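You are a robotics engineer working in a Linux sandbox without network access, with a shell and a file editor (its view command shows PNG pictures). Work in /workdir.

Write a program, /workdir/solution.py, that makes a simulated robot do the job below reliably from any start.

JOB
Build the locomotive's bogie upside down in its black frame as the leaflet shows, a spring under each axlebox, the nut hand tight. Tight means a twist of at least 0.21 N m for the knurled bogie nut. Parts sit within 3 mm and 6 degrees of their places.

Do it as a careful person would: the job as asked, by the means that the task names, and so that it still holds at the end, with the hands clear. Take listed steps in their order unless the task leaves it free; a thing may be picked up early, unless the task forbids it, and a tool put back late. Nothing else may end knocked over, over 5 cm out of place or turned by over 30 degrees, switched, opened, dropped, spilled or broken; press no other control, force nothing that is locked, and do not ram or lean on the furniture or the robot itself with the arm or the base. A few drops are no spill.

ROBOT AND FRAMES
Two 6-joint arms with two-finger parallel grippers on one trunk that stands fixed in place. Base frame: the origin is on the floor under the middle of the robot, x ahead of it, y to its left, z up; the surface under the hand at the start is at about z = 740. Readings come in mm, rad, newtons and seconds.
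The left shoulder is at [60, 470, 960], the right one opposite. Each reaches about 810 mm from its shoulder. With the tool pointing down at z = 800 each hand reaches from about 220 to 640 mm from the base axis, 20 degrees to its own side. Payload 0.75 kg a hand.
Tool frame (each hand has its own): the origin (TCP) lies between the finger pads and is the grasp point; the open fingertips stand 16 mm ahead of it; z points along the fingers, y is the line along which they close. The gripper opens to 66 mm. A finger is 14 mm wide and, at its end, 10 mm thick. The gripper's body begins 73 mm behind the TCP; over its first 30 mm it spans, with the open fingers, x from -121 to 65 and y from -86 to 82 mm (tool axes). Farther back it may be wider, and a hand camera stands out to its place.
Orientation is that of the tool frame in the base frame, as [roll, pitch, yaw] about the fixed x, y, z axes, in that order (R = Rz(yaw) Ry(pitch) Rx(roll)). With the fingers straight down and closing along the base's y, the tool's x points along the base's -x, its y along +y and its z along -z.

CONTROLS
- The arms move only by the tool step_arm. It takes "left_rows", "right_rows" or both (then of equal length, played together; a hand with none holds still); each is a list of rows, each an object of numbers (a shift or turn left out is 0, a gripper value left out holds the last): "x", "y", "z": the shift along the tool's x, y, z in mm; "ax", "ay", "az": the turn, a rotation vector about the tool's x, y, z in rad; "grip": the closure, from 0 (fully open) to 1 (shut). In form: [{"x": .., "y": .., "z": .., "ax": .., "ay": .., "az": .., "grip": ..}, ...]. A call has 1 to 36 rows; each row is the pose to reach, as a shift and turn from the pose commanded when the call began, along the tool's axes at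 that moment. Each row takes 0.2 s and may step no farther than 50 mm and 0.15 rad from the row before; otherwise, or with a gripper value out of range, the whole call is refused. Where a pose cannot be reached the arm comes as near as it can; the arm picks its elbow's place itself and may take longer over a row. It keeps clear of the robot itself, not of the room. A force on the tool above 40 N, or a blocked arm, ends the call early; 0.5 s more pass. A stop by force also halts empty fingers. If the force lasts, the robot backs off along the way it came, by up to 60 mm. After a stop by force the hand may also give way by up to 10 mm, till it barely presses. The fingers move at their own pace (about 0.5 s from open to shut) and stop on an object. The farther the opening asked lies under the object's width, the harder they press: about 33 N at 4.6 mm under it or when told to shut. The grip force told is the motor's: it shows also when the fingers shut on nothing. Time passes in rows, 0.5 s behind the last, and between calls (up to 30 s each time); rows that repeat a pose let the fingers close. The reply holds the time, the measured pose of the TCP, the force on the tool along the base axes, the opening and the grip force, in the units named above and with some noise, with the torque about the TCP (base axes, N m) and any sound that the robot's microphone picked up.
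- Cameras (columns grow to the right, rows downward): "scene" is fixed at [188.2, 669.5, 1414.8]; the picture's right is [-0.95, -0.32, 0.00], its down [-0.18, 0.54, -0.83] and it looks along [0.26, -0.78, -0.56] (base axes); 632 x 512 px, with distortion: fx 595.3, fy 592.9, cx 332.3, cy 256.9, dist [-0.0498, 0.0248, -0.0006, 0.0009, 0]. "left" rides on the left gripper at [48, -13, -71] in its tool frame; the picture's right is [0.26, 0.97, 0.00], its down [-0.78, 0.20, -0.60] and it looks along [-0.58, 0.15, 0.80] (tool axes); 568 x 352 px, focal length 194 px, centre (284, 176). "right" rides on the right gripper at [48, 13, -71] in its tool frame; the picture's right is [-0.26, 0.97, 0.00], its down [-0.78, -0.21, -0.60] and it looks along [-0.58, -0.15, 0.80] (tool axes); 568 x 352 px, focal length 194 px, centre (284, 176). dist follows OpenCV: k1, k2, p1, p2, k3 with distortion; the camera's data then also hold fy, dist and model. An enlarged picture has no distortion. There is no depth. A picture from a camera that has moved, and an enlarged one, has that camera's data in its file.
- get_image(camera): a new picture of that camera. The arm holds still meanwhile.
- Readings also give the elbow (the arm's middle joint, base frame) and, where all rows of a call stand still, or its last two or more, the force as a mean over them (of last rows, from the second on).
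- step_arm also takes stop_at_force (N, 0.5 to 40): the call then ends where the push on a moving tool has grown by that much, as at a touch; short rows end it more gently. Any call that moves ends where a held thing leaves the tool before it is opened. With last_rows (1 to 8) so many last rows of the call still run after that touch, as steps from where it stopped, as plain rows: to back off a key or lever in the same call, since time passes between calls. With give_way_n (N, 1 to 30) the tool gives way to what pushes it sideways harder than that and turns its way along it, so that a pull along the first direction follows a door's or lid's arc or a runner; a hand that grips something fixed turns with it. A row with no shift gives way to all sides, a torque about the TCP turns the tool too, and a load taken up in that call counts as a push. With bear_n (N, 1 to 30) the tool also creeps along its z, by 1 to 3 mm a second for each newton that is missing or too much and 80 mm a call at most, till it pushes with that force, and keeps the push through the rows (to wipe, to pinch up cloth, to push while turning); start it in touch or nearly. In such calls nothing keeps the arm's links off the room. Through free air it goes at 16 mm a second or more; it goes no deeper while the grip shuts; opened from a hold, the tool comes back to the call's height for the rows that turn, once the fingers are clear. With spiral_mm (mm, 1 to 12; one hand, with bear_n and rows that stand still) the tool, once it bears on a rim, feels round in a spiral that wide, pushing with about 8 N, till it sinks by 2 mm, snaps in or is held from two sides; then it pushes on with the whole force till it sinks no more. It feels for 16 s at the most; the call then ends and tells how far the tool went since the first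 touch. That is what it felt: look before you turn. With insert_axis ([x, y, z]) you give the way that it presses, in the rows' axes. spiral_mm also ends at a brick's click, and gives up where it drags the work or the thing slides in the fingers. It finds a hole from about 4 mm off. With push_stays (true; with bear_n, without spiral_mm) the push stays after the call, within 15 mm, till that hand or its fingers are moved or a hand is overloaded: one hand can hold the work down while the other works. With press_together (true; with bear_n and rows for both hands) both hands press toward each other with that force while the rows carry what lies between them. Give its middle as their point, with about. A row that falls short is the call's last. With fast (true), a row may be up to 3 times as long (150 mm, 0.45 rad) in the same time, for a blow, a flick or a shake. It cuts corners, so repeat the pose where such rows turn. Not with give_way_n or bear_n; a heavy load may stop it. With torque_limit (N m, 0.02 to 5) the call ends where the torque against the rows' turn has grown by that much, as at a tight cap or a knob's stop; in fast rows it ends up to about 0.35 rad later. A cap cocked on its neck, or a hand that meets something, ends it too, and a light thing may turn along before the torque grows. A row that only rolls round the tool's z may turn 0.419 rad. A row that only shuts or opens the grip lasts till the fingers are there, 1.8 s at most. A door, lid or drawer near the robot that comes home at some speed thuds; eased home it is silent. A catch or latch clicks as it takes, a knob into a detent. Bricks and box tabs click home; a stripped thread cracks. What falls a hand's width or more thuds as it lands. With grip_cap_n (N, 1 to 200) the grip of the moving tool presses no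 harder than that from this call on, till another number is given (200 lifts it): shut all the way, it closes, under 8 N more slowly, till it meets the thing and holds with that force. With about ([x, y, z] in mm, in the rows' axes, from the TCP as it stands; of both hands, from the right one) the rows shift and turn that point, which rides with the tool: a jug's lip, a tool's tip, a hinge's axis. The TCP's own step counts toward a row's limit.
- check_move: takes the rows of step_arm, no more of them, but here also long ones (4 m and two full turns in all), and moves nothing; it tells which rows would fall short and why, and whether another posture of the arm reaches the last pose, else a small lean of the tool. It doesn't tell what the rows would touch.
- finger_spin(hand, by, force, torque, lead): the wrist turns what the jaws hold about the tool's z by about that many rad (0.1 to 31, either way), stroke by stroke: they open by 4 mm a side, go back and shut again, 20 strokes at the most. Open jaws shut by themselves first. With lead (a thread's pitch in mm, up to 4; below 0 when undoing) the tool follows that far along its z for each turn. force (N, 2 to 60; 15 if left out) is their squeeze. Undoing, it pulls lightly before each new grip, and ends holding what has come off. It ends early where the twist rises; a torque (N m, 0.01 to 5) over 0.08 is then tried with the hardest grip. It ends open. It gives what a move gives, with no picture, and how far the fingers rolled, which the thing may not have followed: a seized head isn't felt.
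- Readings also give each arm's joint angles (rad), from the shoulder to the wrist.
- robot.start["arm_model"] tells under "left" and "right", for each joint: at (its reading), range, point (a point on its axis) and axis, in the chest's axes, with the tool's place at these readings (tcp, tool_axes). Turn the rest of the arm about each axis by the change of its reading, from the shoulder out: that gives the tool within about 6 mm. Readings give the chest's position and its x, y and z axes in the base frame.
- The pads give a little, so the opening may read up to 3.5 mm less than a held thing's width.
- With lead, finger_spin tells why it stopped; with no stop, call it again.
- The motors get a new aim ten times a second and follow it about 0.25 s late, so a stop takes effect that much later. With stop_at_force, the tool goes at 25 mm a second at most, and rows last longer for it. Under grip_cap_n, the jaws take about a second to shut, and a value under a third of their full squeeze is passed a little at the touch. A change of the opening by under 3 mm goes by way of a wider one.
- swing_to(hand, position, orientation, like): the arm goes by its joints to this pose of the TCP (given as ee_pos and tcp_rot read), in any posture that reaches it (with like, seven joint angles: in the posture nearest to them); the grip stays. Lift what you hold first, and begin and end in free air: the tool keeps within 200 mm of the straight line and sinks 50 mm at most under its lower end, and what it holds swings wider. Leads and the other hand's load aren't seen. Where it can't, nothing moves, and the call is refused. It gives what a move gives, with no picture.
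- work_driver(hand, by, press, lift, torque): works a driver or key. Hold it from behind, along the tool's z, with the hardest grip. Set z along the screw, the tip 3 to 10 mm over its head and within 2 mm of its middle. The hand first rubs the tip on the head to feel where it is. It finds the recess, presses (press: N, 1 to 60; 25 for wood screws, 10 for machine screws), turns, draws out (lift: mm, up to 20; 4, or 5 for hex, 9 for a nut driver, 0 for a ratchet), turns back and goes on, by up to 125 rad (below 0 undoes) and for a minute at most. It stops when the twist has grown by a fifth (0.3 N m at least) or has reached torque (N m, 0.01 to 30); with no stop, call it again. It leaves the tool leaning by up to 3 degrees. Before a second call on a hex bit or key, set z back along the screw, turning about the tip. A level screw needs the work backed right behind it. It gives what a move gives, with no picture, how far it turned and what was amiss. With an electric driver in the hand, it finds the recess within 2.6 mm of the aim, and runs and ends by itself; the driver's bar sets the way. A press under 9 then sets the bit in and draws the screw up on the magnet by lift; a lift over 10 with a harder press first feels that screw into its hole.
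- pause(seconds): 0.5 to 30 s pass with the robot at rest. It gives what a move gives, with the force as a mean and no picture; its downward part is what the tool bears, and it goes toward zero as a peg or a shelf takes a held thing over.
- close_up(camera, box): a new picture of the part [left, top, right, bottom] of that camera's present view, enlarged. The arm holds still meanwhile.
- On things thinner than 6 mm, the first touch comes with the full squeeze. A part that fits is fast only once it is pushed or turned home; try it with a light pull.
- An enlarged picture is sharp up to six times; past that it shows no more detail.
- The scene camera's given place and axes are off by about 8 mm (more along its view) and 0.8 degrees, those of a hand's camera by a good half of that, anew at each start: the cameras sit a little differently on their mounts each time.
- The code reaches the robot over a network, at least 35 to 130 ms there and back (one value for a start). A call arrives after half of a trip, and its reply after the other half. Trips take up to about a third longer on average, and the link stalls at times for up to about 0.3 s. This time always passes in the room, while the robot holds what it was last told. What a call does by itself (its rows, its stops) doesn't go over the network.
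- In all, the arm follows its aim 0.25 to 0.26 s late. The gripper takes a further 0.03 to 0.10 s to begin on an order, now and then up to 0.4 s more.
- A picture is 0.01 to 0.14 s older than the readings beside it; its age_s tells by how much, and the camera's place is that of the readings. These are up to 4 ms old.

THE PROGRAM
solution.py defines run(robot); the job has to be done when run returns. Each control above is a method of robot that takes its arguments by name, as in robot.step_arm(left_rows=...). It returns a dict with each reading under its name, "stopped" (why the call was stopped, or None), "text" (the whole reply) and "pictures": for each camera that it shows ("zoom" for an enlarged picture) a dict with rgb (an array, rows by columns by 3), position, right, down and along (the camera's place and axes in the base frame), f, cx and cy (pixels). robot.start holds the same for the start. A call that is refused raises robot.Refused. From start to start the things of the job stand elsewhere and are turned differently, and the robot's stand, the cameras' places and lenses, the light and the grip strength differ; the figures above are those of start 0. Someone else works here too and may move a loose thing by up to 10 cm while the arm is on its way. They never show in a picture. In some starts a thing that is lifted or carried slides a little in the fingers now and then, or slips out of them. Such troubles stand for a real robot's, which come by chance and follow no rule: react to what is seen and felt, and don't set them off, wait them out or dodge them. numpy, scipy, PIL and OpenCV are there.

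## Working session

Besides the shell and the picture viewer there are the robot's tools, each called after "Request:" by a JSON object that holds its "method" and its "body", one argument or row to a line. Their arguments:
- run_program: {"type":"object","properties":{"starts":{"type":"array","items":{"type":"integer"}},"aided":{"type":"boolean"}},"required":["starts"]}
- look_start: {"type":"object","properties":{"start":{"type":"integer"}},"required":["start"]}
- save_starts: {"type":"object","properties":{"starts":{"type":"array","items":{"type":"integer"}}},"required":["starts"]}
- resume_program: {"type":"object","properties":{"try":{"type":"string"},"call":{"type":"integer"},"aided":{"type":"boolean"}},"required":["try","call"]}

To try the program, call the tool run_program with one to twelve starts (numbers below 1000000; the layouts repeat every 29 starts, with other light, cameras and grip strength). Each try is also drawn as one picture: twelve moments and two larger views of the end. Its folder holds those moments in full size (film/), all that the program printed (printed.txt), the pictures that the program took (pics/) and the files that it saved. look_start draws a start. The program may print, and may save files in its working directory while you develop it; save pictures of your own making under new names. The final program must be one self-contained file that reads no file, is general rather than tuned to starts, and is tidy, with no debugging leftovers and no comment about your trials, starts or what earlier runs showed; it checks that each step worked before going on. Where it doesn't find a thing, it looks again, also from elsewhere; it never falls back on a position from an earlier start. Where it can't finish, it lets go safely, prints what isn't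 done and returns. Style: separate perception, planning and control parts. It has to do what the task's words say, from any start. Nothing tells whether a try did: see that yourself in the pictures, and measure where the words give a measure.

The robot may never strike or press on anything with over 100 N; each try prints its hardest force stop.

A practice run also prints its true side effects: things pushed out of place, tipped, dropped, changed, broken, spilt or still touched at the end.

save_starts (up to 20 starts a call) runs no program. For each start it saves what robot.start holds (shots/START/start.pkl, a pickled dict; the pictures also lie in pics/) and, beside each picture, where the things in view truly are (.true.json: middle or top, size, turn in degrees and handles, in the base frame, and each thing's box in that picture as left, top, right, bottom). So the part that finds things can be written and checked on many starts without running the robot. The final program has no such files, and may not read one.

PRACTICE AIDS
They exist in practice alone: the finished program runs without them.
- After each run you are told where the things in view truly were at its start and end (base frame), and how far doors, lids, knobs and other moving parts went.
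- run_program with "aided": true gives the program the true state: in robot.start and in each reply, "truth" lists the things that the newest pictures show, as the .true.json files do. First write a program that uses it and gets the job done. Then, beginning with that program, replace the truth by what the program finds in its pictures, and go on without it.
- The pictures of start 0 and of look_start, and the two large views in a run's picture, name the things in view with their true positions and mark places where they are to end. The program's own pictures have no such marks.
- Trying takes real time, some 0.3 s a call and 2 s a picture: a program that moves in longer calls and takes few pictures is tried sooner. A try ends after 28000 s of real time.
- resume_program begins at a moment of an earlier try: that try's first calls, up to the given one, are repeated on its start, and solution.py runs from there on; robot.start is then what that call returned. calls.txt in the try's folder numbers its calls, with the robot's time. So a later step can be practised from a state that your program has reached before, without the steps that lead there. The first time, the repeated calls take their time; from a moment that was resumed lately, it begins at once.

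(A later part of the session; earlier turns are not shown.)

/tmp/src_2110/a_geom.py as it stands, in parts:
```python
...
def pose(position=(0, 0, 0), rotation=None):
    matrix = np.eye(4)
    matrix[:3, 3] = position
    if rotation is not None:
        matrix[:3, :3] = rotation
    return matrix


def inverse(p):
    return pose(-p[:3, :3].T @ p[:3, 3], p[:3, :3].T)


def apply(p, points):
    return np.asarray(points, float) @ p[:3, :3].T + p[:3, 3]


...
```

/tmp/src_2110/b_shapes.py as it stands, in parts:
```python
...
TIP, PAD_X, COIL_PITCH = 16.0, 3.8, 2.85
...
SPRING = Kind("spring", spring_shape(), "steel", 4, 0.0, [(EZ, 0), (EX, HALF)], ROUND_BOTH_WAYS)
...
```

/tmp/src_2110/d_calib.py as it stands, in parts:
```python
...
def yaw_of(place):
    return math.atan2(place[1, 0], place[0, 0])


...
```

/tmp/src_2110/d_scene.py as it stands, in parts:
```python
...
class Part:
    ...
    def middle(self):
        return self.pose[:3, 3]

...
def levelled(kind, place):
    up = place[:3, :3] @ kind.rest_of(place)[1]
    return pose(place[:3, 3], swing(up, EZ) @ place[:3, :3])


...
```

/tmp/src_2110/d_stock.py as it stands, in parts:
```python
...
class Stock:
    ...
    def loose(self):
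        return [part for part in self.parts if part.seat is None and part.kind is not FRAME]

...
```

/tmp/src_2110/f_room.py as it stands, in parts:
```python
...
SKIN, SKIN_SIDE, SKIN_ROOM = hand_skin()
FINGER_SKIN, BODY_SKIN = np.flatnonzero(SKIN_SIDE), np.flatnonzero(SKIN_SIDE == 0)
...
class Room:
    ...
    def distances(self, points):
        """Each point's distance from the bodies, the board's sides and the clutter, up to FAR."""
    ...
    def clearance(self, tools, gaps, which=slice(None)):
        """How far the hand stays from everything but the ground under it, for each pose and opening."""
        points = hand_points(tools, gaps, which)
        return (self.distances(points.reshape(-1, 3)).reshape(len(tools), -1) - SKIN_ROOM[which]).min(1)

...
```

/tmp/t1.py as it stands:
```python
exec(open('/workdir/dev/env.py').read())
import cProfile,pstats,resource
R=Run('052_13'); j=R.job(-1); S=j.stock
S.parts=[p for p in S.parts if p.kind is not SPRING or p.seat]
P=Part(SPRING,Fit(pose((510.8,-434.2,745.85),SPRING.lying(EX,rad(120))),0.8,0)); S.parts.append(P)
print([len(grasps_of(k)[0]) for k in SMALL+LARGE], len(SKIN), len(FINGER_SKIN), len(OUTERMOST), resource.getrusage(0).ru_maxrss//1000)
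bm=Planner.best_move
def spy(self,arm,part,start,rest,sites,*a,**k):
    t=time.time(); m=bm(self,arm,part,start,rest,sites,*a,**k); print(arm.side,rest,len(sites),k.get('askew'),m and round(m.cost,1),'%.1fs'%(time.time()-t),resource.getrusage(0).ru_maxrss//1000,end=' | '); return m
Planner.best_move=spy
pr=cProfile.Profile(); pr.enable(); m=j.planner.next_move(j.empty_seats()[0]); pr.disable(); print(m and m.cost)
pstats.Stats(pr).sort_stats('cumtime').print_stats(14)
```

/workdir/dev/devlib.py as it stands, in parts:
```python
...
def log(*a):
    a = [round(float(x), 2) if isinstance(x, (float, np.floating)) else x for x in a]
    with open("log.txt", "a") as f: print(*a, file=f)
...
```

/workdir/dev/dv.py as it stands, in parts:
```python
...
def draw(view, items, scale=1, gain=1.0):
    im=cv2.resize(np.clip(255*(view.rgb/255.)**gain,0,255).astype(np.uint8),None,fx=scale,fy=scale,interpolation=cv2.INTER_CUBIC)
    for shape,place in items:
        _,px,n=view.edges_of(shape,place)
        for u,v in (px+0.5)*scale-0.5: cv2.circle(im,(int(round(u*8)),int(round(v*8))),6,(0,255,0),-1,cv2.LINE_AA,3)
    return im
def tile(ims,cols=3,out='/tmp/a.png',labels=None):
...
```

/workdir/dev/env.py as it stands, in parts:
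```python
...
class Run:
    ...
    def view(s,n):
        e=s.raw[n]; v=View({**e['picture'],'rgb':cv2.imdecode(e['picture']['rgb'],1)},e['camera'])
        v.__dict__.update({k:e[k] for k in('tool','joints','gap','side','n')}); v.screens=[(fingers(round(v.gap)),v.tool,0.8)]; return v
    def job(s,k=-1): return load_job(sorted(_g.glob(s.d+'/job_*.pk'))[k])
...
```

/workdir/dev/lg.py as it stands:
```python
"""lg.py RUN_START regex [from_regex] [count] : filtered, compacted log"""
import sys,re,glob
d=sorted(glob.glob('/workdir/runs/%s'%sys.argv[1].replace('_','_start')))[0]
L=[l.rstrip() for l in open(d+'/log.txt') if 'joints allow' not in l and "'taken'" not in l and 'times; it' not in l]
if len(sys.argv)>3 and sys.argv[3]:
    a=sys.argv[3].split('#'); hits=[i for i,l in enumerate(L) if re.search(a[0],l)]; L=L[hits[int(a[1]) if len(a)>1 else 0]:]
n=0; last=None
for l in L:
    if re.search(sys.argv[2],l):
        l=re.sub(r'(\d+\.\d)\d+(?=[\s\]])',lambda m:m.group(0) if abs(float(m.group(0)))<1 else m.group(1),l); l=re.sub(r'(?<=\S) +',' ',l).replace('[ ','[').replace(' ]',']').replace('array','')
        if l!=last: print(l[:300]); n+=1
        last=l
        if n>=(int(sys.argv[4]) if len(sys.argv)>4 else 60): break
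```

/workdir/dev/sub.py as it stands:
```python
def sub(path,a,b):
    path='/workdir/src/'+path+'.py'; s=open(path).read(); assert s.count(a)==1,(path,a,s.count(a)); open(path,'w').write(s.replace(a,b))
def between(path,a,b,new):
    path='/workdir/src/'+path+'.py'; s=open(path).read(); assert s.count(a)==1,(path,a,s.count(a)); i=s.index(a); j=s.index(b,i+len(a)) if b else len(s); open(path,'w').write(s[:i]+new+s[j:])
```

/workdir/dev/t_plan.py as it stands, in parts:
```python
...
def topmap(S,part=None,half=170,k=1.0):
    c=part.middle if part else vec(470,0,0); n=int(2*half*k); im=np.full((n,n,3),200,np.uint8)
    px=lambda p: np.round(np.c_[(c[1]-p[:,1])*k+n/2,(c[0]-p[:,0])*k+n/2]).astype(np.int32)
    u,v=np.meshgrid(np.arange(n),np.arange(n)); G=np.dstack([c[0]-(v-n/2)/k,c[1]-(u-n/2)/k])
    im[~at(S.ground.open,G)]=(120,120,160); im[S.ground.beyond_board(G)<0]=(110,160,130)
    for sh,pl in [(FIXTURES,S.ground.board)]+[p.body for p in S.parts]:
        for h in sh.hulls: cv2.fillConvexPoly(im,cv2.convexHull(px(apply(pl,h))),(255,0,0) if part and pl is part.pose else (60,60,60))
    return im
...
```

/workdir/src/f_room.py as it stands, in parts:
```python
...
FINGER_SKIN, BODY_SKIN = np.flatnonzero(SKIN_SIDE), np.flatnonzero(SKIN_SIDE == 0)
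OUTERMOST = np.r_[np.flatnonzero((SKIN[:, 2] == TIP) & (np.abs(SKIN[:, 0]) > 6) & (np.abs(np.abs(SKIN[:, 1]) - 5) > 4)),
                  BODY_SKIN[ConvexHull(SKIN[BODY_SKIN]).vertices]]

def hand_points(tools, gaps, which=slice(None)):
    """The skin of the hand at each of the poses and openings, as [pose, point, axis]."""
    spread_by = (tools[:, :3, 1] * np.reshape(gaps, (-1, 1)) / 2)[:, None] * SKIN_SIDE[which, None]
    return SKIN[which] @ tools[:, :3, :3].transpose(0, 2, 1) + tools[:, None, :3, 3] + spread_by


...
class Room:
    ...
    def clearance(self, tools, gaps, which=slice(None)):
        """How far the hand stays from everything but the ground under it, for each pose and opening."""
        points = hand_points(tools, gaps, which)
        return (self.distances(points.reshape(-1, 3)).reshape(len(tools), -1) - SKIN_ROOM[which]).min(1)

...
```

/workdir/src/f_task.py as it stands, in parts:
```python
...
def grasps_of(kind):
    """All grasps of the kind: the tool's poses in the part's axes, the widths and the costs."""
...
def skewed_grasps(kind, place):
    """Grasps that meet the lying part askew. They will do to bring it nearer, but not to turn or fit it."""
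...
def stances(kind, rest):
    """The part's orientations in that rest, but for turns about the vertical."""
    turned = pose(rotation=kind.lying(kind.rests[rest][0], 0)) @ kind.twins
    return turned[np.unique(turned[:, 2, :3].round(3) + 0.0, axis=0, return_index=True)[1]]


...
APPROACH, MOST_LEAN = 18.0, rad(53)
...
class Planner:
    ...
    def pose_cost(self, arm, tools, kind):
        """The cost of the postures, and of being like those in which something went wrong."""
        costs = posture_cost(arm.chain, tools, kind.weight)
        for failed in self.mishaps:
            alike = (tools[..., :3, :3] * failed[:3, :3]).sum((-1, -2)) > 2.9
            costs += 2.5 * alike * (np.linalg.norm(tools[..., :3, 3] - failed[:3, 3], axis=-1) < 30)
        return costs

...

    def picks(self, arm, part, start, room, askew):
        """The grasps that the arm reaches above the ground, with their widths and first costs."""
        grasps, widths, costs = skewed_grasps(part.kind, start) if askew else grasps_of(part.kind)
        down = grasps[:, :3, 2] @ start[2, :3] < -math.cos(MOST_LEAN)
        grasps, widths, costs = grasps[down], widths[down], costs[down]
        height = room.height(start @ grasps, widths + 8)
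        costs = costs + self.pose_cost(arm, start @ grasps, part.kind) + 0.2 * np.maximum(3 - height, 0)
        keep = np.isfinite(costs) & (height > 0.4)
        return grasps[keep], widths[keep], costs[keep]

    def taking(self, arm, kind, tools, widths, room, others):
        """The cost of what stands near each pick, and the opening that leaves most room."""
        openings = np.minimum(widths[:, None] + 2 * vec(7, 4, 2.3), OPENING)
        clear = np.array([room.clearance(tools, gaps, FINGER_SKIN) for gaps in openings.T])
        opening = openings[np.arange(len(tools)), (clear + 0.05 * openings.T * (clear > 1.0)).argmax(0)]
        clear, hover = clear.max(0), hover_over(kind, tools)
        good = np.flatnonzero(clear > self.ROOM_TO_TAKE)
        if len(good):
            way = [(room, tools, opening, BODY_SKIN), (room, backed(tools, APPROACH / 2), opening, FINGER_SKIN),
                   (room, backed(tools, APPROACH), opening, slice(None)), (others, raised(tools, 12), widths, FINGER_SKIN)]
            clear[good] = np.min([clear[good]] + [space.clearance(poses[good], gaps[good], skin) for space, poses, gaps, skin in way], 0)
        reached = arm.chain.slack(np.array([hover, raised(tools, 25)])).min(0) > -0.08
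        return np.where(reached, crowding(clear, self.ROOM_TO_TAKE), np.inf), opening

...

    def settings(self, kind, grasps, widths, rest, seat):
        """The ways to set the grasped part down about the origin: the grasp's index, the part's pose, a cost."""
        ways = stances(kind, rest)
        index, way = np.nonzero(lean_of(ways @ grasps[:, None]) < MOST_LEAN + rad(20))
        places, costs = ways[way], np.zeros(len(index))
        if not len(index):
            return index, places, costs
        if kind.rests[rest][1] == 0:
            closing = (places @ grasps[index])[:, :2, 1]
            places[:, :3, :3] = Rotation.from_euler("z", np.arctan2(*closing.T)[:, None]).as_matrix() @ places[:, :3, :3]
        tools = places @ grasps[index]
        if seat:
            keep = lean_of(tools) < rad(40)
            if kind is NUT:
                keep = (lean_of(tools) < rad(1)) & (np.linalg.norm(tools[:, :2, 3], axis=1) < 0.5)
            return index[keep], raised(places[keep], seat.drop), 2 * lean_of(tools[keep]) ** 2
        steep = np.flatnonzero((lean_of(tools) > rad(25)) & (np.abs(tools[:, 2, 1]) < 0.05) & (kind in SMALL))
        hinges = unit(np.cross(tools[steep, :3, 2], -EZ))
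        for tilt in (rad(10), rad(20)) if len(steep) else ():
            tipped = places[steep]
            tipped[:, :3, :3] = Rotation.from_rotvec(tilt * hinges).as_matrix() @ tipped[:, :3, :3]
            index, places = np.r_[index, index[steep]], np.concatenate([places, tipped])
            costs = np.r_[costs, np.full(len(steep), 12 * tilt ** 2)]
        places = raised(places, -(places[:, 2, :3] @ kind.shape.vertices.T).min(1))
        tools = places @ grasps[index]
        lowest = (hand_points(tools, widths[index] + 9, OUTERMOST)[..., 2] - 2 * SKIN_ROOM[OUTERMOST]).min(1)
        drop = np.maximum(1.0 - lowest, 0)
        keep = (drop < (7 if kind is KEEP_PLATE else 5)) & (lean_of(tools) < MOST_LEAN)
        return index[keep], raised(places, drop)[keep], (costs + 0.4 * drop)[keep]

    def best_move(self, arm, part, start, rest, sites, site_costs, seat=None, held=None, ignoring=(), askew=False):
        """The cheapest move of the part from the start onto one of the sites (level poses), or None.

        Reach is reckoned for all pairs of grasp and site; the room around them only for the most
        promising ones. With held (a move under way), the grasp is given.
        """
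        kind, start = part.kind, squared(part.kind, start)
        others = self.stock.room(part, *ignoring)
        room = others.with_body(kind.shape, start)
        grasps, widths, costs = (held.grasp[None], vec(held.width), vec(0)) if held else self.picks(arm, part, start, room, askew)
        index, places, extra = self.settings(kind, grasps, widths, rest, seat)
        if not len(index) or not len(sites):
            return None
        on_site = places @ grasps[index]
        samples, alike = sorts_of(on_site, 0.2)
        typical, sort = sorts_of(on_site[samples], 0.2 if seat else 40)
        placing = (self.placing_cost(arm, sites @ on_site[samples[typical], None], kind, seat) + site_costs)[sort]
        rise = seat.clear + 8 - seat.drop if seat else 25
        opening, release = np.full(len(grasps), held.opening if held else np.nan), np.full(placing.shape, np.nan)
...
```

```bash
cd /workdir; cat > /tmp/e1.py <<'EOF'
exec(open('dev/sub.py').read())
between('f_room','OUTERMOST = np.r_[','\n\ndef hand_points','''PAD_EDGES = (SKIN_ROOM == 0) & (np.abs(SKIN[:, 0]) > 6) & (np.abs(np.abs(SKIN[:, 1]) - 5) > 4)
PAD_CORNERS = np.flatnonzero(PAD_EDGES & np.isin(SKIN[:, 2], (TIP, 3, -16)))
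OUTERMOST = np.r_[np.flatnonzero(PAD_EDGES & (SKIN[:, 2] == TIP)), BODY_SKIN[ConvexHull(SKIN[BODY_SKIN]).vertices]]
''')
between('f_task','    def picks(self','    def taking(self','''    def picks(self, arm, kind, start, others, askew):
        """The grasps that the arm reaches above the ground and whose pads are free, with their widths and first costs."""
        grasps, widths, costs = skewed_grasps(kind, start) if askew else grasps_of(kind)
        keep = grasps[:, :3, 2] @ start[2, :3] < -math.cos(MOST_LEAN)
        keep[keep] = others.clearance(start @ grasps[keep], widths[keep] + 4.6, PAD_CORNERS) > self.ROOM_TO_TAKE
        grasps, widths, costs = grasps[keep], widths[keep], costs[keep]
        height = others.height(start @ grasps, widths + 8)
        costs = costs + self.pose_cost(arm, start @ grasps, kind) + 0.2 * np.maximum(3 - height, 0)
        keep = np.isfinite(costs) & (height > 0.4)
        return grasps[keep], widths[keep], costs[keep]

''')
sub('f_task','''self.picks(arm, part, start, room, askew)
        index, places, extra = self.settings(kind, grasps, widths, rest, seat)''','''self.picks(arm, kind, start, others, askew)
        ways = pose(rotation=levelled(kind, start)[:3, :3])[None] if askew else stances(kind, rest)
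        index, places, extra = self.settings(kind, grasps, widths, ways, rest, seat)''')
sub('f_task','''    def settings(self, kind, grasps, widths, rest, seat):
        """The ways to set the grasped part down about the origin: the grasp's index, the part's pose, a cost."""
        ways = stances(kind, rest)
''','''    def settings(self, kind, grasps, widths, ways, rest, seat):
        """The ways to set the grasped part down about the origin: the grasp's index, the part's pose, a cost."""
''')
sub('f_room','''        return (self.distances(points.reshape(-1, 3)).reshape(len(tools), -1) - SKIN_ROOM[which]).min(1)''','''        return (self.distances(points.reshape(-1, 3)).reshape(points.shape[:2]) - SKIN_ROOM[which]).min(1)''')
EOF
python3 /tmp/e1.py; grep -n "def levelled" -A14 src/*.py | cut -d- -f2- ; python3 /tmp/t1.py 2>&1 | cut -c1-1500 | grep -v '^$' | head -16
```

```text
src/d_scene.py:198:def levelled(kind, place):
199-    up = place[:3, :3] @ kind.rest_of(place)[1]
200-    return pose(place[:3, 3], swing(up, EZ) @ place[:3, :3])
201-
202-
203-def fit_lying(kind, place, view, ground):
204-    """Fit the part as lying flat, or as leaning where the ground and the picture speak for that."""
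205-    shape = kind.shape
206-    if kind is WHEEL_SET:
207-        return max((fit_edges(shape, start, [view], ANY_POSE, (5, 4, 3, 3, 2, 2))
208-                    for start in ground.wheel_set_rests(place, view.eye)), key=lambda fit: fit.score)
209-    flat = Fit(levelled(kind, place), 0.0, 0)
210-    for reaches in ((5, 4), (3, 2, 2)):
211-        flat = fit_edges(shape, ground.lay(kind, flat.pose, view.eye), [view], LYING_FLAT, reaches)
212-    flat.flat = True
[37888, 7352, 23111, 38976, 384, 8064, 3168] 971 728 38 195
right 1 120 False None 0.2s 207 | right 0 2 None None 0.3s 207 | right 0 120 False None 0.3s 207 | right 1 120 False None 0.4s 207 | right 1 120 True None 7.2s 297 | right 0 2 None None 0.2s 297 | right 0 120 False None 0.2s 297 | right 1 120 False None 0.3s 297 | right 1 120 True None 1.3s 305 | None
         49277 function calls (49254 primitive calls) in 10.680 seconds
   Ordered by: cumulative time
   List reduced from 243 to 14 due to restriction <14>
   ncalls  tottime  percall  cumtime  percall filename:lineno(function)
        1    0.000    0.000   10.680   10.680 /workdir/src/f_task.py:422(next_move)
        2    0.000    0.000   10.426    5.213 /workdir/src/f_task.py:356(plan)
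        9    0.002    0.000   10.426    1.158 /tmp/t1.py:8(spy)
        9    0.002    0.000   10.424    1.158 /workdir/src/f_task.py:270(best_move)
       27    0.017    0.001   10.299    0.381 /workdir/src/f_room.py:103(clearance)
        7    0.000    0.000   10.238    1.463 /workdir/src/f_task.py:347(onto_table)
        9    0.037    0.004   10.216    1.135 /workdir/src/f_task.py:204(picks)
       27    0.722    0.027    7.208    0.267 /workdir/src/f_room.py:86(distances)
     1991    5.405    0.003    5.406    0.003 /workdir/src/a_geom.py:69(apply)
       38    3.070    0.081    3.074    0.081 /workdir/src/f_room.py:40(hand_points)
```

```bash
cd /workdir; cat src/d_scene.py | sed -n 1,215p
```

```text
# ======================================================================================
# Perception: the table, and the parts on it
# ======================================================================================

GRID_LOW, CELL = vec(120.0, -760.0), 2.0
GRID = np.dstack(np.meshgrid(np.arange(GRID_LOW[0], 940, CELL), np.arange(GRID_LOW[1], 640, CELL), indexing="ij"))


def at(grid, points):
    """The values of a map of the table under the points."""
    cells = ((np.asarray(points)[..., :2] - GRID_LOW) / CELL + 0.5).astype(np.int32)
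    return grid[np.clip(cells[..., 0], 0, grid.shape[0] - 1), np.clip(cells[..., 1], 0, grid.shape[1] - 1)]


def disc(radius):
    return cv2.getStructuringElement(cv2.MORPH_ELLIPSE, (2 * round(radius) + 1,) * 2)


def patches(mask, least):
    """The connected patches of the mask that have at least so many cells: their mask and middles."""
    _, labels, stats, middles = cv2.connectedComponentsWithStats(mask.astype(np.uint8))
    large = [index for index in np.argsort(-stats[:, cv2.CC_STAT_AREA])
             if index and stats[index, cv2.CC_STAT_AREA] >= least]
    return np.isin(labels, large), middles[large]


def closed(mask, radius):
    return cv2.morphologyEx(mask.astype(np.uint8), cv2.MORPH_CLOSE, disc(radius)) > 0


def silhouettes(view, bodies, margin=0):
    """The pixels that the bodies (shape, pose) cover, widened by margin pixels."""
    mask = np.zeros(view.rgb.shape[:2], np.uint8)
    for shape, place in bodies:
        for hull in shape.hulls:
            points = apply(place, hull)
            points = points[view.local(points)[:, 2] > 1]
            if len(points) > 2:
                cv2.fillConvexPoly(mask, cv2.convexHull(view.project(points).round().astype(np.int32)), 1)
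    return cv2.dilate(mask, disc(margin)) > 0


def own_fingers(view):
    return [(fingers(round(view.gap)), view.tool)]


HOLDERS = {WASHER: (WASHER_REST, 4.0), KEEP_PLATE: (KEEP_PLATE_REST, 30.0)}


class Ground:
    """The table top as many wide views show it: the board, bare wood, and what stands about."""

    LEAFLET_SLOPE, LEAFLET_TOP, OTHER_PARTS_TOP, CLOTH_TOP = 2.1, 280.0, 122.0, 78.0

    def __init__(self, board, views, parts=()):
        self.board = board
        self.outside = outside = self.beyond_board(GRID)
        red, green, blue = np.moveaxis(self.mosaic(views, [part.body for part in parts]), -1, 0)
        wood = patches((red - blue > 0.4) & (red - green > 0.15) & (green > -0.15), 3000 / CELL ** 2)[0]
        table = cv2.morphologyEx(wood.astype(np.uint8), cv2.MORPH_CLOSE, np.ones((1, round(400 / CELL) + 1)))
        paper = patches((blue > 0.35) & (red - blue < 0.45) & (outside > 12), 12000 / CELL ** 2)[0]
        depth = np.cumsum(np.maximum.accumulate(closed(paper, 14 / CELL), 0), 0) * CELL
        self.clutter = np.minimum(self.LEAFLET_SLOPE * depth + 10, self.LEAFLET_TOP) * (depth > 0)
        greenish = (red - green < 0.09) & (green > -0.3) & (outside > 30) & (depth == 0)
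        cloth = closed(patches(greenish & (green - blue > 0.15), 4000 / CELL ** 2)[0], 20 / CELL)
        mat = patches(greenish & (np.abs(green - blue) < 0.1) & ~cloth, 400 / CELL ** 2)[0]
        other_board = np.zeros(mat.shape, np.uint8)
        for outline in cv2.findContours(closed(mat, 25 / CELL).astype(np.uint8), cv2.RETR_EXTERNAL, cv2.CHAIN_APPROX_NONE)[0]:
            if cv2.contourArea(outline) > 8000 / CELL ** 2:
                cv2.fillConvexPoly(other_board, cv2.boxPoints(cv2.minAreaRect(outline)).astype(np.int32), 1)
        self.clutter = np.max([self.clutter, self.CLOTH_TOP * cloth, BOARD_HEIGHT * cv2.dilate(other_board, disc(3)),
                               self.OTHER_PARTS_TOP * cv2.erode(other_board, disc(18 / CELL))], 0)
        self.canopy = cv2.dilate(np.where(self.clutter > 0, TABLE + self.clutter, 0).astype(np.float32), disc(4 / CELL))
        self.open = (np.maximum.accumulate(table, 0) > 0) & (self.clutter == 0)
        self.room = cv2.distanceTransform(self.open.astype(np.uint8), cv2.DIST_L2, 3) * CELL
        bare = GRID[wood & (outside > 10) & (outside < 50)][::20]
        bare = np.c_[bare, np.full(len(bare), TABLE)]
        self.wood = {side: np.median(np.vstack([view.sample(view.chroma(), view.project(bare)[None])[0][view.sees(bare)]
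                                                for view in views if view.side == side]), 0)
                     for side in {view.side for view in views}}

    def mosaic(self, views, bodies):
        """The median colour of each spot of the table, seen past the bodies, as a log ratio to the colour of the mat."""
        points = np.dstack([GRID[::2, ::2], np.full(GRID[::2, ::2].shape[:2], TABLE + 4)])
        on_mat, layers = self.beyond_board(points) < -15, []
        for view in views:
            pixels = view.project(points)
            hidden = silhouettes(view, own_fingers(view), 8) | silhouettes(view, bodies, 3)
            clear = np.pad(~hidden[2:-2, 2:-2], 2).astype(np.float32)
            seen, tone = view.sample(clear, pixels) > 0.9, view.sample(view.tone, pixels)
            if (seen & on_mat).sum() > 800:
                layers.append(np.where(seen[..., None], tone - np.median(tone[seen & on_mat], 0), np.inf))
        layers = np.sort(layers, 0)
        middle = np.take_along_axis(layers, np.isfinite(layers).sum(0, keepdims=True) // 2, 0)[0]
        return cv2.resize(np.nan_to_num(middle, posinf=-2), GRID.shape[1::-1], interpolation=cv2.INTER_NEAREST)

    def pixels_of(self, material, view):
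        """Which pixels show the material, by their colour against that of the table."""
        red, yellow = np.moveaxis(view.chroma() - self.wood[view.side], -1, 0)
        if material == "bronze":
            return (red > np.where(silhouettes(view, [(BOARD, self.board)]), -0.13, 0.035)) & (np.abs(yellow - red) < 0.16)
        return {"steel": (yellow < -0.14) & (red > -0.28) & (red < 0.1) & (view.rgb[..., 1] > 55),
                "brass": (yellow - red > 0.12) & (red > -0.2) & (yellow > 0) | (view.rgb[..., 1] > 235),
                "red": red - yellow > 0.55,
                "green": (yellow - red > 0.7) & (red < -0.4)}[material]

    def beyond_board(self, points):
        """How far outside the board's outline the points lie (below zero: on it)."""
        return (np.abs((points[..., :2] - self.board[:2, 3]) @ self.board[:2, :2]) - BOARD_HALF).max(-1)

    def level(self, points):
        return TABLE + BOARD_HEIGHT * (self.beyond_board(points) < 0)

    def downhill(self, point):
        """The outward direction of the board's nearest edge."""
        local = apply(inverse(self.board), point)[:2]
        axis = np.argmax(np.abs(local) - BOARD_HALF)
        return self.board[:3, axis] * np.sign(local[axis])

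    def float_of(self, shape, place):
        """How high the shape hangs over the table and the board."""
        points = apply(place, shape.vertices)
        return float((points[:, 2] - self.level(points)).min())

    def sunk(self, shape, place):
        """How deep the shape reaches into the board."""
        points = apply(place, shape.vertices)
        return float(np.minimum(-self.beyond_board(points), TABLE + BOARD_HEIGHT - points[:, 2]).max())

    def lay(self, kind, place, eye):
        """The pose moved along the line of sight till the part lies on its holder, the board or the table."""
        ray, points = unit(place[:3, 3] - eye), apply(place, kind.shape.vertices)

        def at_height(height):
            return shifted(place, ray * (TABLE + height - points[:, 2].min()) / min(ray[2], -0.2))

        if kind in HOLDERS:
            middle, reach = HOLDERS[kind]
            held = at_height(middle[2] + kind.shape.low[2])
            if norm((held[:3, 3] - apply(self.board, middle))[:2]) < reach:
                return held
        table, board = at_height(0), at_height(BOARD_HEIGHT)
        leaning = kind.rest_of(place)[2] > rad(14)
        if self.beyond_board(board[:3, 3]) > 1.5:
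            return table
        if self.sunk(kind.shape, table) > 3 + 4 * leaning:
            return board
        return table if leaning or place[2, 3] < board[2, 3] - 2 else board

    def wheel_set_rests(self, place, eye):
        """Where a wheel set that shows at this pose may be: on a stand, the board, the table or both."""
        ray = place[:3, 3] - eye
        level = levelled(WHEEL_SET, place)
        stands = [self.board @ pose(middle, rot_y(HALF / 2)) for middle in WHEEL_SET_RESTS]
        return [stand for stand in stands if norm((stand - place)[:3, 3]) < 35 and abs(stand[:3, 2] @ place[:3, 2]) > 0.95] + [
            shifted(start, ray * (TABLE + height - place[2, 3]) / ray[2]) for start, height in ((level, 39), (place, 44), (level, 49))]

    def is_even(self, kind, place):
        """Whether nothing under the part could tilt it."""
        middle, radius = place[:3, 3], kind.shape.radius
        return abs(self.beyond_board(middle)) > radius + 2 and FIXTURES.distance([apply(inverse(self.board), middle)])[0] > radius


class Part:
    """One thing on the table, with its latest fit."""

    def __init__(self, kind, fit):
        self.kind, self.pose, self.score = kind, fit.pose, fit.score
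        self.seat, self.misses = None, 0

    @property
    def margin(self):
        return self.score - SURE[self.kind]

    @property
    def body(self):
        return self.kind.shape, self.pose

    @property
    def middle(self):
        return self.pose[:3, 3]

    @property
    def box(self):
        return apply(self.pose, self.kind.shape.box_corners + 6 * np.sign(self.kind.shape.box_corners))

    @property
    def surroundings(self):
        reach = 1.3 * self.kind.shape.radius + 14
        return self.middle + corners((-reach, -reach, 0), (reach, reach, 0))


LYING_FLAT, LEANING = spread((15, 15, 0.1), (0.003, 0.003, 0.3)), spread((15, 15, 0.3), 0.25)
ANY_POSE = spread((15, 15, 1), 0.25)


def levelled(kind, place):
    up = place[:3, :3] @ kind.rest_of(place)[1]
    return pose(place[:3, 3], swing(up, EZ) @ place[:3, :3])


def fit_lying(kind, place, view, ground):
    """Fit the part as lying flat, or as leaning where the ground and the picture speak for that."""
    shape = kind.shape
    if kind is WHEEL_SET:
        return max((fit_edges(shape, start, [view], ANY_POSE, (5, 4, 3, 3, 2, 2))
                    for start in ground.wheel_set_rests(place, view.eye)), key=lambda fit: fit.score)
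    flat = Fit(levelled(kind, place), 0.0, 0)
    for reaches in ((5, 4), (3, 2, 2)):
        flat = fit_edges(shape, ground.lay(kind, flat.pose, view.eye), [view], LYING_FLAT, reaches)
    flat.flat = True
    if kind is FRAME or ground.is_even(kind, flat.pose):
        return flat
    leaning = Fit(place, 0.0, 0)
```

```bash
cd /workdir; sed -n '/^SLOTS/,$p' src/b_shapes.py | cut -c1-190 | head -95
```

```text
SLOTS = [(x, y) for x in (60.0, -60.0) for y in (30.0, -30.0)]
TIP, PAD_X, COIL_PITCH = 16.0, 3.8, 2.85


def board_shape():
    """The parts board; only the rim of its green mat counts as an edge."""
    shape = Shape(3.0)
    shape.box((*-BOARD_HALF, 0), (*BOARD_HALF, BOARD_HEIGHT), edges=False)
    shape.finish()
    mat = [(x * MAT_HALF[0], y * MAT_HALF[1], BOARD_HEIGHT) for x, y in ((1, 1), (-1, 1), (-1, -1), (1, -1))]
    for a, b in zip(mat, mat[1:] + mat[:1]):
        shape.line(a, b)
    return shape


def rim_shape():
    """The board's wooden border."""
    shape = Shape(50.0)
    for side in (vec(1, 1, 1), vec(-1, -1, 1)):
        shape.box(side * (MAT_HALF[0], -BOARD_HALF[1], 0), side * (*BOARD_HALF, BOARD_HEIGHT))
        shape.box(side * (-BOARD_HALF[0], MAT_HALF[1], 0), side * (*BOARD_HALF, BOARD_HEIGHT))
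    return shape.finish()


def fixtures_shape():
    """The wooden stands, rails and pegs on the board."""
    shape = Shape(3.0)
    for side in (1, -1):
        shape.box((18, -103 + 30 * side, 10), (78, -87 + 30 * side, 20))
        for y in (20, 125):
            shape.box((53 + 30 * side, y - 12, 10), (63 + 30 * side, y + 12, 46))
            for prong in (1, -1):
                shape.box((53 + 30 * side, y + 5.7 * prong, 46), (63 + 30 * side, y + 12 * prong, 53))
    for y in (-35, 25, 85, 145):
        shape.lathe([(3.6, 10), (3.6, 16)], pose((-100, y, 0)))
    shape.lathe([(7, 10), (7, 18)], pose((*WASHER_REST[:2], 0)))
    shape.lathe([(3.5, 18), (3.5, 24)], pose((*WASHER_REST[:2], 0)))
    return shape.finish()


def frame_shape():
    shape, top, floor = Shape(1.5), PLATE_TOP - 0.3, SLOT_FLOOR - 0.3
    for side in (1, -1):
        inner, outer = 24.05 * side, 35.85 * side
        shape.box((-91.6, inner, 0.4), (91.6, outer, floor))
        shape.box((-48.4, inner, floor), (48.4, outer, top))
        shape.box((84.2 * side, -24.05, 0.4), (91.6 * side, 24.05, 16.7))
        shape.lathe([(2.6, top), (2.6, 57), (1.5, 59)], pose((0, 30 * side, 0)), rings=[2])
        for end in (1, -1):
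            shape.box((71.6 * end, inner, floor), (91.6 * end, outer, top))
            shape.lathe([(3.7, floor), (3.7, 19), (2.3, 21)], pose((60 * end, 30 * side, 0)), rings=[2])
    shape.box((-21.9, -24.05, 0.4), (21.9, 24.05, 21.4))
    shape.lathe([(4, 21.4), (4, STUD_TOP - 1.5), (2.6, STUD_TOP)], rings=[2])
    return shape.finish()


def spring_shape():
    shape = Shape(0.5)
    shape.lathe([(5.5, -7), (5.85, -6), (5.85, 6), (5.5, 7)], rings=[0, 3])
    for z in (-7, 7):
        shape.ring(4.5, pose(z * EZ))
    return shape.finish()


def axlebox_shape():
    shape, wide, inner, groove = Shape(0.7), 9.3, 6.6, 5.35
    arc = [(groove * math.cos(a), 4.9 - groove * math.sin(a)) for a in np.linspace(0, math.pi / 2, 6)]
    for side in (1, -1):
        for (x0, z0), (x1, z1) in zip(arc, arc[1:]):
            shape.solid([(side * x, y, z) for y in (-wide, wide)
                         for x, z in ((x0, z0), (x1, z1), (x0, -10.99), (x1, -10.99))], edges=False)
            for y in (-wide, wide):
                shape.line((side * x0, y, z0), (side * x1, y, z1))
        shape.solid([(side * x, y, z) for y in (-inner, inner) for x, z in
                     ((groove, -11), (8.7, -11), (10.9, -7), (10.9, 10.5), (groove + 1.3, 10.5), (groove, 8))])
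        for face in (1, -1):
            shape.solid([(side * x, face * y, z) for x in (groove, 15)
                         for y, z in ((wide, -11), (inner + 1.5, -11), (inner, -7), (inner, 11), (wide, 11))])
        shape.line((-groove, side * wide, -11), (groove, side * wide, -11))
    return shape.finish()


def wheel_set_shape():
    """The axle lies along z."""
    shape = Shape(2.0)
    shape.lathe([(6.5, -15.6), (6.5, 15.6)])
    for side in (pose(), pose(rotation=rot_x(math.pi))):
        shape.lathe([(5, 16.6), (5, 42)], side, rings=[])
        shape.lathe([(39, 42), (39, 44.1)], side)
        shape.lathe([(36.7, 44.1), (36, 53)], side, rings=[1])
        for z in (42, 53):
            shape.ring(30.6, side @ pose(z * EZ))
    return shape.finish()
```

```bash
cd /workdir; sed -n '215,358p' src/d_scene.py
```

```text
    leaning = Fit(place, 0.0, 0)
    for reaches in ((5, 4), (3, 3), (2, 2)):
        leaning = fit_edges(shape, ground.lay(kind, leaning.pose, view.eye), [view], LEANING, reaches)
    return leaning if leaning.score > flat.score + 0.05 and kind.rest_of(leaning.pose)[2] > rad(4) else flat


def best_slides(shape, guesses, view, reach, count):
    """The guesses that the view bears out best, when each may be off by reach (mm)."""
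    pixels = reach * view.scale_at(guesses[0][:3, 3])
    slid = [slide_search(shape, guess, view, pixels, 120) for guess in guesses]
    usual = np.percentile([fit.count for fit in slid], 80) + 1
    return sorted(slid, key=lambda fit: -fit.score * min(1.0, fit.count / usual) ** 0.5)[:count]


def find_large(kind, view, ground, explained):
    """Fits of a frame, wheel set or keep plate at the unexplained patches of its colour."""
    least, height, anchors, score, count = {FRAME: (90, 18, (0 * EX, 88 * EX, -88 * EX), 0.62, 900),
                                            WHEEL_SET: (45, 45, (47 * EZ, -47 * EZ), 0.5, 550),
                                            KEEP_PLATE: (600, 22, (0 * EX,), 0.68, 700)}[kind]
    axes = [kind.lying(kind.rests[0][0], yaw) for yaw in np.arange(0, HALF, rad(9))]
    for pixel in patches(closed(ground.pixels_of(kind.material, view) & ~explained, 1), least)[1][:8]:
        spot = view.on_level(pixel, TABLE + height)
        if at(ground.open, spot) and norm(spot - view.eye) < 520 and ground.beyond_board(spot) < 420:
            slid = best_slides(kind.shape, [pose(spot - a @ anchor, a) for a in axes for anchor in anchors], view, 25, 2)
            fit = max((fit_lying(kind, guess.pose, view, ground) for guess in slid), key=lambda fit: fit.score)
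            if fit.score > score and fit.count > count:
                yield fit


def spots_of(kind, view, ground, explained):
    """Places on the table where the view shows an island of the kind's material, of about its size."""
    scale = view.scale_at(view.on_level(view.size / 2, TABLE))
    mask, size = ground.pixels_of(kind.material, view), 0.42 * kind.shape.radius * scale
    expanse = patches(mask, 12 * (kind.shape.radius * scale) ** 2)[0] if kind.material == "steel" else np.zeros_like(mask)
    mask = (mask & ~explained).astype(np.float32)
    density = cv2.GaussianBlur(mask * ~expanse, (0, 0), size) - 1.3 * cv2.blur(mask, (round(11 * size),) * 2)
    spots = []
    while density.max() > 0.2:
        v, u = np.unravel_index(density.argmax(), density.shape)
        cv2.circle(density, (int(u), int(v)), round(3 * size), 0, -1)
        spot = view.on_level(vec(u, v), TABLE + 14)
        if at(ground.open, spot) and ground.beyond_board(spot) < 380:
            spots.append(spot)
    return spots


def ribbing(place, view):
    """How much of the shading along a spring at this pose is that of its coils, from 0 to 1."""
    eye = apply(inverse(place), view.eye)
    around, along = np.meshgrid(math.atan2(eye[1], eye[0]) + np.linspace(-0.9, 0.9, 13), np.linspace(-1.5, 1.5, 36))
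    points = np.dstack([5.5 * np.cos(around), 5.5 * np.sin(around), COIL_PITCH * along])
    tone = view.sample(view.tone, view.project(apply(place, points))).mean(2)
    tone -= tone.mean(0)
    return abs(np.mean(tone * np.exp(1j * (WHOLE * along - around)))) * math.sqrt(2 / (np.mean(tone ** 2) + 0.02 ** 2))


def climb(measure, place, sizes=(2.0, 2.0, 1.0, 1.0, 0.5)):
    """The pose near by, shifted and turned on the table, that the measure rates highest."""
    steps, best = np.diag((1.0, 1.0, 0, 0, 0, 0.06))[[0, 1, 5]], measure(place)
    for size in sizes:
        for step in size * steps:
            for trial in (nudged(place, step), nudged(place, -step)):
                value = measure(trial)
                if value > best:
                    place, best = trial, value
                    break
    return Fit(place, best, 0)


class Scrutiny:
    """Weighs the ways in which a small part may lie near a spot, by its edges and its colour."""

    def __init__(self, kind, view, spot, ground, bodies):
        self.kind, self.spot, self.ground, self.eye = kind, spot, ground, view.eye
        size, view = kind.shape.radius, view.screened([body for body in bodies if body[0] is not RIM])
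        self.coarse, self.fine = view.cut(spot, 2 * size + 8, size / 36), view.cut(spot, 2 * size + 8, size / 64)
        self.explained = silhouettes(self.fine, bodies + own_fingers(view), 1)
        self.mask = closed(ground.pixels_of(kind.material, self.fine), 0.8 * self.fine.scale_at(spot))

    def overlap(self, place):
        """How well the part's outline and the pixels of its material agree, from 0 to 1."""
        inside, scale = silhouettes(self.fine, [(self.kind.shape, place)]), self.fine.scale_at(place[:3, 3])
        apart = cv2.distanceTransform((~inside).astype(np.uint8), cv2.DIST_L2, 3) / scale
        stray = (apart > 0.6) & (apart < 4) & self.mask & ~self.explained
        shown = inside & (self.mask | ~self.explained)
        return float((self.mask & inside).sum() / (shown.sum() + stray.sum() + 0.2 * (inside & ~shown).sum() + 1))

    def judged(self, guess):
        """The fit that starts from the guess."""
        kind, guess = self.kind, self.ground.lay(self.kind, guess, self.eye)
        if kind is SPRING and kind.rest_of(guess)[0]:
            return self.lying_spring(guess)
        fit = fit_lying(kind, fit_edges(kind.shape, guess, [self.coarse], LEANING, (4, 3)).pose, self.fine, self.ground)
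        fit.score *= min(1.0, fit.count / (0.6 * len(kind.shape.outline(apply(inverse(fit.pose), self.eye))[0])))
        if kind is SPRING and abs(fit.pose[:3, 2] @ unit(self.eye - fit.pose[:3, 3])) < 0.7:
            fit.score = min(fit.score, ribbing(fit.pose, self.fine))
        fit.parts = fit.score, self.overlap(fit.pose)  # DEV
        fit.score = math.sqrt(fit.score * self.overlap(fit.pose))
        return fit

    def lying_spring(self, guess):
        """A spring on its side has a ragged outline; its coils tell more."""
        guess = self.ground.lay(SPRING, climb(self.overlap, levelled(SPRING, guess), (2.0, 2.0)).pose, self.eye)
        guess = max((nudged(guess, yaw * np.eye(6)[5]) for yaw in np.arange(0, HALF, rad(12))), key=lambda p: ribbing(p, self.fine))
        if ribbing(guess, self.fine) < 0.3:
            return Fit(guess, 0.0, 0)
        fit = climb(lambda place: math.sqrt(ribbing(place, self.fine) * self.overlap(place)), guess)
        fit.pose, fit.flat = self.ground.lay(SPRING, fit.pose, self.eye), True
        return fit

    def guesses(self, rests, tilts):
        """The few poses in these rests, tilted over the board's edge, that the edges bear out best."""
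        kind, hinge = self.kind, np.cross(EZ, self.ground.downhill(self.spot))
        places = [self.ground.lay(kind, pose(self.spot, turn(tilt * hinge) @ kind.lying(up, yaw)), self.eye)
                  for tilt in tilts for up, span in rests for yaw in np.arange(0, span + 0.01, rad(12.5))]
        count = 1 if kind is SPRING and rests[0][1] else 3
        return [slid.pose for slid in best_slides(kind.shape, places, self.coarse, 0.6 * kind.shape.radius + 3, count)]


def recognise(kind, view, spot, ground, bodies, known=None):
    """The likeliest pose of a small part near the spot.

    A pose that was known before, and the usual ways of lying, win over others that fit as well.
    """
    def merit(fit):
        familiar = known is not None and norm(difference(aligned(kind, fit.pose, known), known)[3:]) < rad(12)
        return fit.score + 0.02 * fit.flat + 0.04 * familiar - 0.05 * (kind.rest_of(fit.pose)[0] > 1) - 0.002 * fit.pose[2, 3]

    scrutiny, size = Scrutiny(kind, view, spot, ground, bodies), kind.shape.radius
    on_edge = abs(ground.beyond_board(spot)) < size + 10
    rounds = [(kind.rests[:1], (0,))] + [(kind.rests[:1], (0.3, 0.55, 0.8))] * int(on_edge) + [(kind.rests[1:], (0,))]
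    fits = [Fit(pose(spot), 0.0, 0)]
    if known is not None:
        fits += map(scrutiny.judged, (known, best_slides(kind.shape, [known], scrutiny.coarse, 0.6 * size, 1)[0].pose))
    for rests, tilts in rounds:
        if rests and not any(fit.flat and fit.score > 0.85 for fit in fits):
            fits += map(scrutiny.judged, scrutiny.guesses(rests, tilts))
    best = max(fits, key=merit)
    ray = best.pose[:3, 3] - view.eye
    for rise in (-BOARD_HEIGHT, BOARD_HEIGHT) if on_edge else ():
        other = ground.lay(kind, shifted(best.pose, ray * rise / ray[2]), view.eye)
        if abs(other[2, 3] - best.pose[2, 3]) > BOARD_HEIGHT / 2:
            return max(best, scrutiny.judged(other), key=merit)
    return best
```

```bash
cd /workdir; python3 dev/lg.py 052_14 'PLAN|grip|LOST|DEAD|END|CHAOS|adapt' | cut -c1-200 | head -60; ls runs/052_start14/*.pk | tr '\n' ' '
```

```text
PLAN spring left table [395.1 111.8 757.] [416. -16. 757.] cost 0.74 lean [7.5 7.5] 11.7 25.7 20.7 [0. 0. 13.] t 166.0 cpu 44.3
  adapt [-0.65 -0.09 0. 0.02 -0.02 0.] [0.06] 3.09
  grip -0.56 10.8 11.7 [1.5 -0.76 -0.39 -1.0 -0.83 0.57]
PLAN spring right seat [416.6 -16.3 757.] [476.4 -168.9 760.6] cost 1.0 lean [0. 0.14] 11.7 25.7 20.7 [0. 0. 13.] t 151.3 cpu 46.5
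  adapt [-1.1 0.55 0. 0.01 -0.06 0.] [0.06] 3.99
  grip -0.36 10.4 11.7 [-0.09 0.63 0.05 -0.27 0.14 -0.35]
CHAOS spring [82.1 13.5 105.4]
LOST spring [502.1 -181.6 845.9]
PLAN spring left table [567.8 231.8 747.] [416. -16. 757.] cost 1.8 lean [7.5 7.5] 11.7 25.7 20.7 [-4.5 -0. 13.] t 205.8 cpu 104.8
  adapt [-0.55 0.16 0. 0.02 0. -0.] [0.38] 3.69
  grip -0.38 10.5 11.7 [1.5 2.5 0.13 0.08 -0.33 0.35]
PLAN spring right seat [415.2 -15.3 757.] [477.6 -168.0 761.7] cost 1.0 lean [0. 0.36] 11.7 25.7 20.7 [0. 0. 13.] t 316.5 cpu 148.3
  adapt [-0.19 -0.13 0. -0. -0.06 -0.] [0.06] 3.98
  grip 0.81 10.6 11.7 [-0.17 0.22 0.51 0.03 0.03 0.14]
PLAN wheel set right table [550.8 64.1 790.7] [560. -384. 779.] cost 6.1 lean [49.1 22.5] 13.0 27.0 22.0 [-6.4 0. 8.6] t 434.4 cpu 258.4
  adapt [0.23 0.37 -0.89 -0. -0.31 0.04] [0.44] 14.79
  grip -1.6 12.3 13.0 [0.76 0.98 0.67 1.3 -2.3 -2.3]
PLAN wheel set left table [551.3 169.1 790.8] [416. 128. 788.6] cost 2.7 lean [26.4 22.5] 13.0 27.0 22.0 [-0. 0. 6.] t 396.2 cpu 415.4
  adapt [-0.32 0.87 -1.6 -0. -0.93 -0.66] [0.06] 21.62
  grip 0.71 12.2 13.0 [1.8 0.52 2.8 -1.2 -0.54 0.79]
PLAN spring left table [351.6 137.0 745.8] [416. -16. 758.4] cost 7.5 lean [22.5 47.5] 11.7 25.7 20.7 [4.5 0. 15.] t 595.8 cpu 552.4
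  adapt [-2.5 -0.16 0. 0. 0. 1.7] [0.17] 0.53
  grip 0.05 10.5 11.7 [0.33 -0.44 -0.08 -0.52 0.35 0.1]
PLAN spring right seat [416.5 -16.1 757.] [485.3 -227.7 762.5] cost 1.0 lean [0. 0.22] 11.7 25.7 20.7 [0. 0. 13.] t 561.9 cpu 617.8
  adapt [-4.3 1. 0. 0. -0.07 -0.] [0.1] 3.98
  grip -1.1 10.9 11.7 [-0.8 -0.15 -1.2 -1.5 -0.91 0.99]
PLAN spring left table askew [635.0 84.9 745.8] [416. -16. 756.7] cost 16.2 lean [37.5 27.5] 13.2 17.8 22.2 [6.5 0. 10.] t 700.6 cpu 716.6
  adapt [2.6 0.74 0. -0. 0. 1.7] [inf] 0.79
PLAN spring left table askew [637.7 85.7 745.8] [416. -16. 756.7] cost 15.7 lean [37.5 27.5] 13.2 27.2 22.2 [6.5 -0. 11.5] t 781.0 cpu 862.4
  adapt [-0.45 -0.27 0. 0. -0. -1.7] [8.8] 1.98
  grip 15.1 26.7 13.2 [-0.4 -4.2 15.1 -1.8 -1.4 -0.7]
PLAN spring left table askew [637.2 85.4 745.8] [416. -16. 756.7] cost 17.3 lean [37.5 27.5] 13.2 27.2 22.2 [6.5 0. 10.] t 822.0 cpu 995.8
  adapt [5.1 -1.0 0. -0. 0. 6.8] [2.8] 0.79
PLAN spring left table askew [642.3 84.4 745.8] [416. -16. 756.7] cost 14.2 lean [37.5 27.5] 14.8 19.4 23.8 [2.5 0. 14.] t 855.8 cpu 1159.1
  adapt [-0.5 0. 0. 0. 0. -0.03] [7.7] 1.52
  grip 14.1 19.4 14.8 [0.34 -1.5 14.1 -0.83 -1.3 -0.41]
PLAN spring left table askew [641.8 84.4 745.8] [416. -16. 756.7] cost 19.3 lean [37.5 27.5] 14.8 19.4 23.8 [2.5 0. 14.] t 896.8 cpu 1334.7
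  adapt [0.24 -0.3 0. 0. 0. -3.1] [11.5] 1.52
  grip 13.8 19.1 14.8 [-0.53 -4.5 13.8 -1.4 -1.7 -0.71]
LOST spring [642.1 84.1 745.8]
PLAN spring left table askew [641.5 84.0 745.8] [416. -16. 755.8] cost 16.6 lean [37.5 37.5] 14.8 19.4 23.8 [6.5 0. 11.5] t 942.4 cpu 1430.3
  adapt [0.5 0. 0. 0. 0. 0.] [2.6] 1.98
  grip 13.8 19.4 14.8 [-0.5 -3.6 13.8 -1.5 -1.8 -0.96]
PLAN spring left table askew [642.0 84.0 745.8] [416. -16. 755.8] cost 19.8 lean [37.5 37.5] 14.8 19.4 23.8 [6.5 0. 11.5] t 985.2 cpu 1616.1
  adapt [2. 0. 0. -0. -0. 5.1] [inf] 1.98
PLAN spring left table askew [644.0 84.0 745.8] [416. -16. 756.6] cost 20.8 lean [37.5 27.5] 16.3 20.9 25.3 [4.5 -0. 14.] t 1018.8 cpu 1702.0
  adapt [0. 0. 0. 0. 0. -1.7] [3.3] 2.74
  grip 6.7 20.7 16.3 [1.2 -2.1 6.7 -1.5 -1.7 -0.13]
PLAN spring left table askew [644.0 84.0 745.8] [416. -16. 756.7] cost 18.6 lean [37.5 27.5] 14.8 28.8 23.8 [-4.5 0. 14.] t 1060.6 cpu 1763.5
  adapt [0. 0. 0. 0. 0. -1.7] [inf] 2.74
PLAN spring left table askew [644.0 84.0 745.8] [416. -16. 756.7] cost 21.6 lean [37.5 27.5] 14.8 19.4 23.8 [2.5 -0. 15.] t 1099.7 cpu 1888.0
  adapt [1. 0. 0. -0. -0. 3.3] [inf] 2.32
PLAN wheel set right table [416.4 128.7 788.6] [416. -416. 779.] cost 3.7 lean [45.4 7.5] 13.0 27.0 22.0 [0. 0. 6.] t 774.6 cpu 1997.8
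  adapt [14.5 -3.4 -1.0 0.23 0.13 -0.75] [0.07] 13.33
  grip -1.3 12.4 13.0 [0.69 -0.11 -0.29 1.2 -0.45 0.68]
PLAN spring left table askew [645.0 84.0 745.8] [416. -16. 756.7] cost 18.9 lean [37.5 27.5] 14.8 28.8 23.8 [-4.5 0. 14.] t 1175.6 cpu 2205.8
  adapt [-1. -0.5 0. 0. 0. -3.4] [inf] 2.74
PLAN spring left table askew [644.0 83.5 745.8] [416. -16. 756.7] cost 21.2 lean [37.5 27.5] 14.8 19.4 23.8 [2.5 -0. 15.] t 1292.4 cpu 2390.8
  adapt [1. 0. 0. 0. -0. -1.7] [1.9] 2.32
  grip 6.8 22.8 14.8 [1.6 -0.92 6.8 -1.6 -1.3 -0.08]
runs/052_start14/job_0077.pk runs/052_start14/job_0111trouble.pk runs/052_start14/job_0127hunt.pk runs/052_start14/job_0204.pk runs/052_start14/job_0309.pk 
```

```bash
cd /workdir; cat > /tmp/t2.py <<'EOF'
__name__='x'; exec(open('/workdir/dev/t_plan.py').read())
R=Run('052_14'); j=R.job(-1); S=j.stock
P=[p for p in S.loose() if p.kind is SPRING]; print([(p.middle, apply(inverse(S.ground.board),p.middle), p.pose[:3,2]@S.ground.board[:3,:3]) for p in P], S.ground.board[:3,3], np.degrees(yaw_of(S.ground.board)))
print([(p.kind.name,p.middle[:2].round()) for p in S.loose()])
import re
L=open(R.d+'/log.txt').read().split('\n'); ns=[]
for i,l in enumerate(L):
    if l.startswith('PLAN spring left table askew'):
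        for m in L[i:]:
            if m.strip().startswith('view'): ns.append(int(m.split()[1])); break
print(ns)
tile([topmap(S,P[-1],150,1.5)]+[draw(R.view(n),[],0.8,0.7) for n in ns[1:3]],3)
EOF
python3 /tmp/t2.py
```

```text
[(array([635.09,  84.97, 745.85]), array([142.51,  40.6 ,   5.85]), array([ 1.  , -0.09,  0.  ])), (array([ 497.89, -181.78,  746.17]), array([   6.6 , -226.81,    6.17]), array([-0.98, -0.18,  0.02]))] [492.39  45.06 740.  ] -0.2761384032132801
[('wheel set', array([416., 129.])), ('wheel set', array([ 561., -383.])), ('keep plate', array([530., -49.])), ('washer', array([392., -45.])), ('nut', array([333.,  66.])), ('axlebox', array([340., -24.])), ('axlebox', array([ 574., -190.])), ('axlebox', array([342., 236.])), ('axlebox', array([395., 210.])), ('spring', array([635.,  85.])), ('spring', array([ 498., -182.]))]
[88, 89, 90, 91, 92, 95, 96, 97, 98, 99, 102, 103, 106, 107, 108, 111, 112]
```

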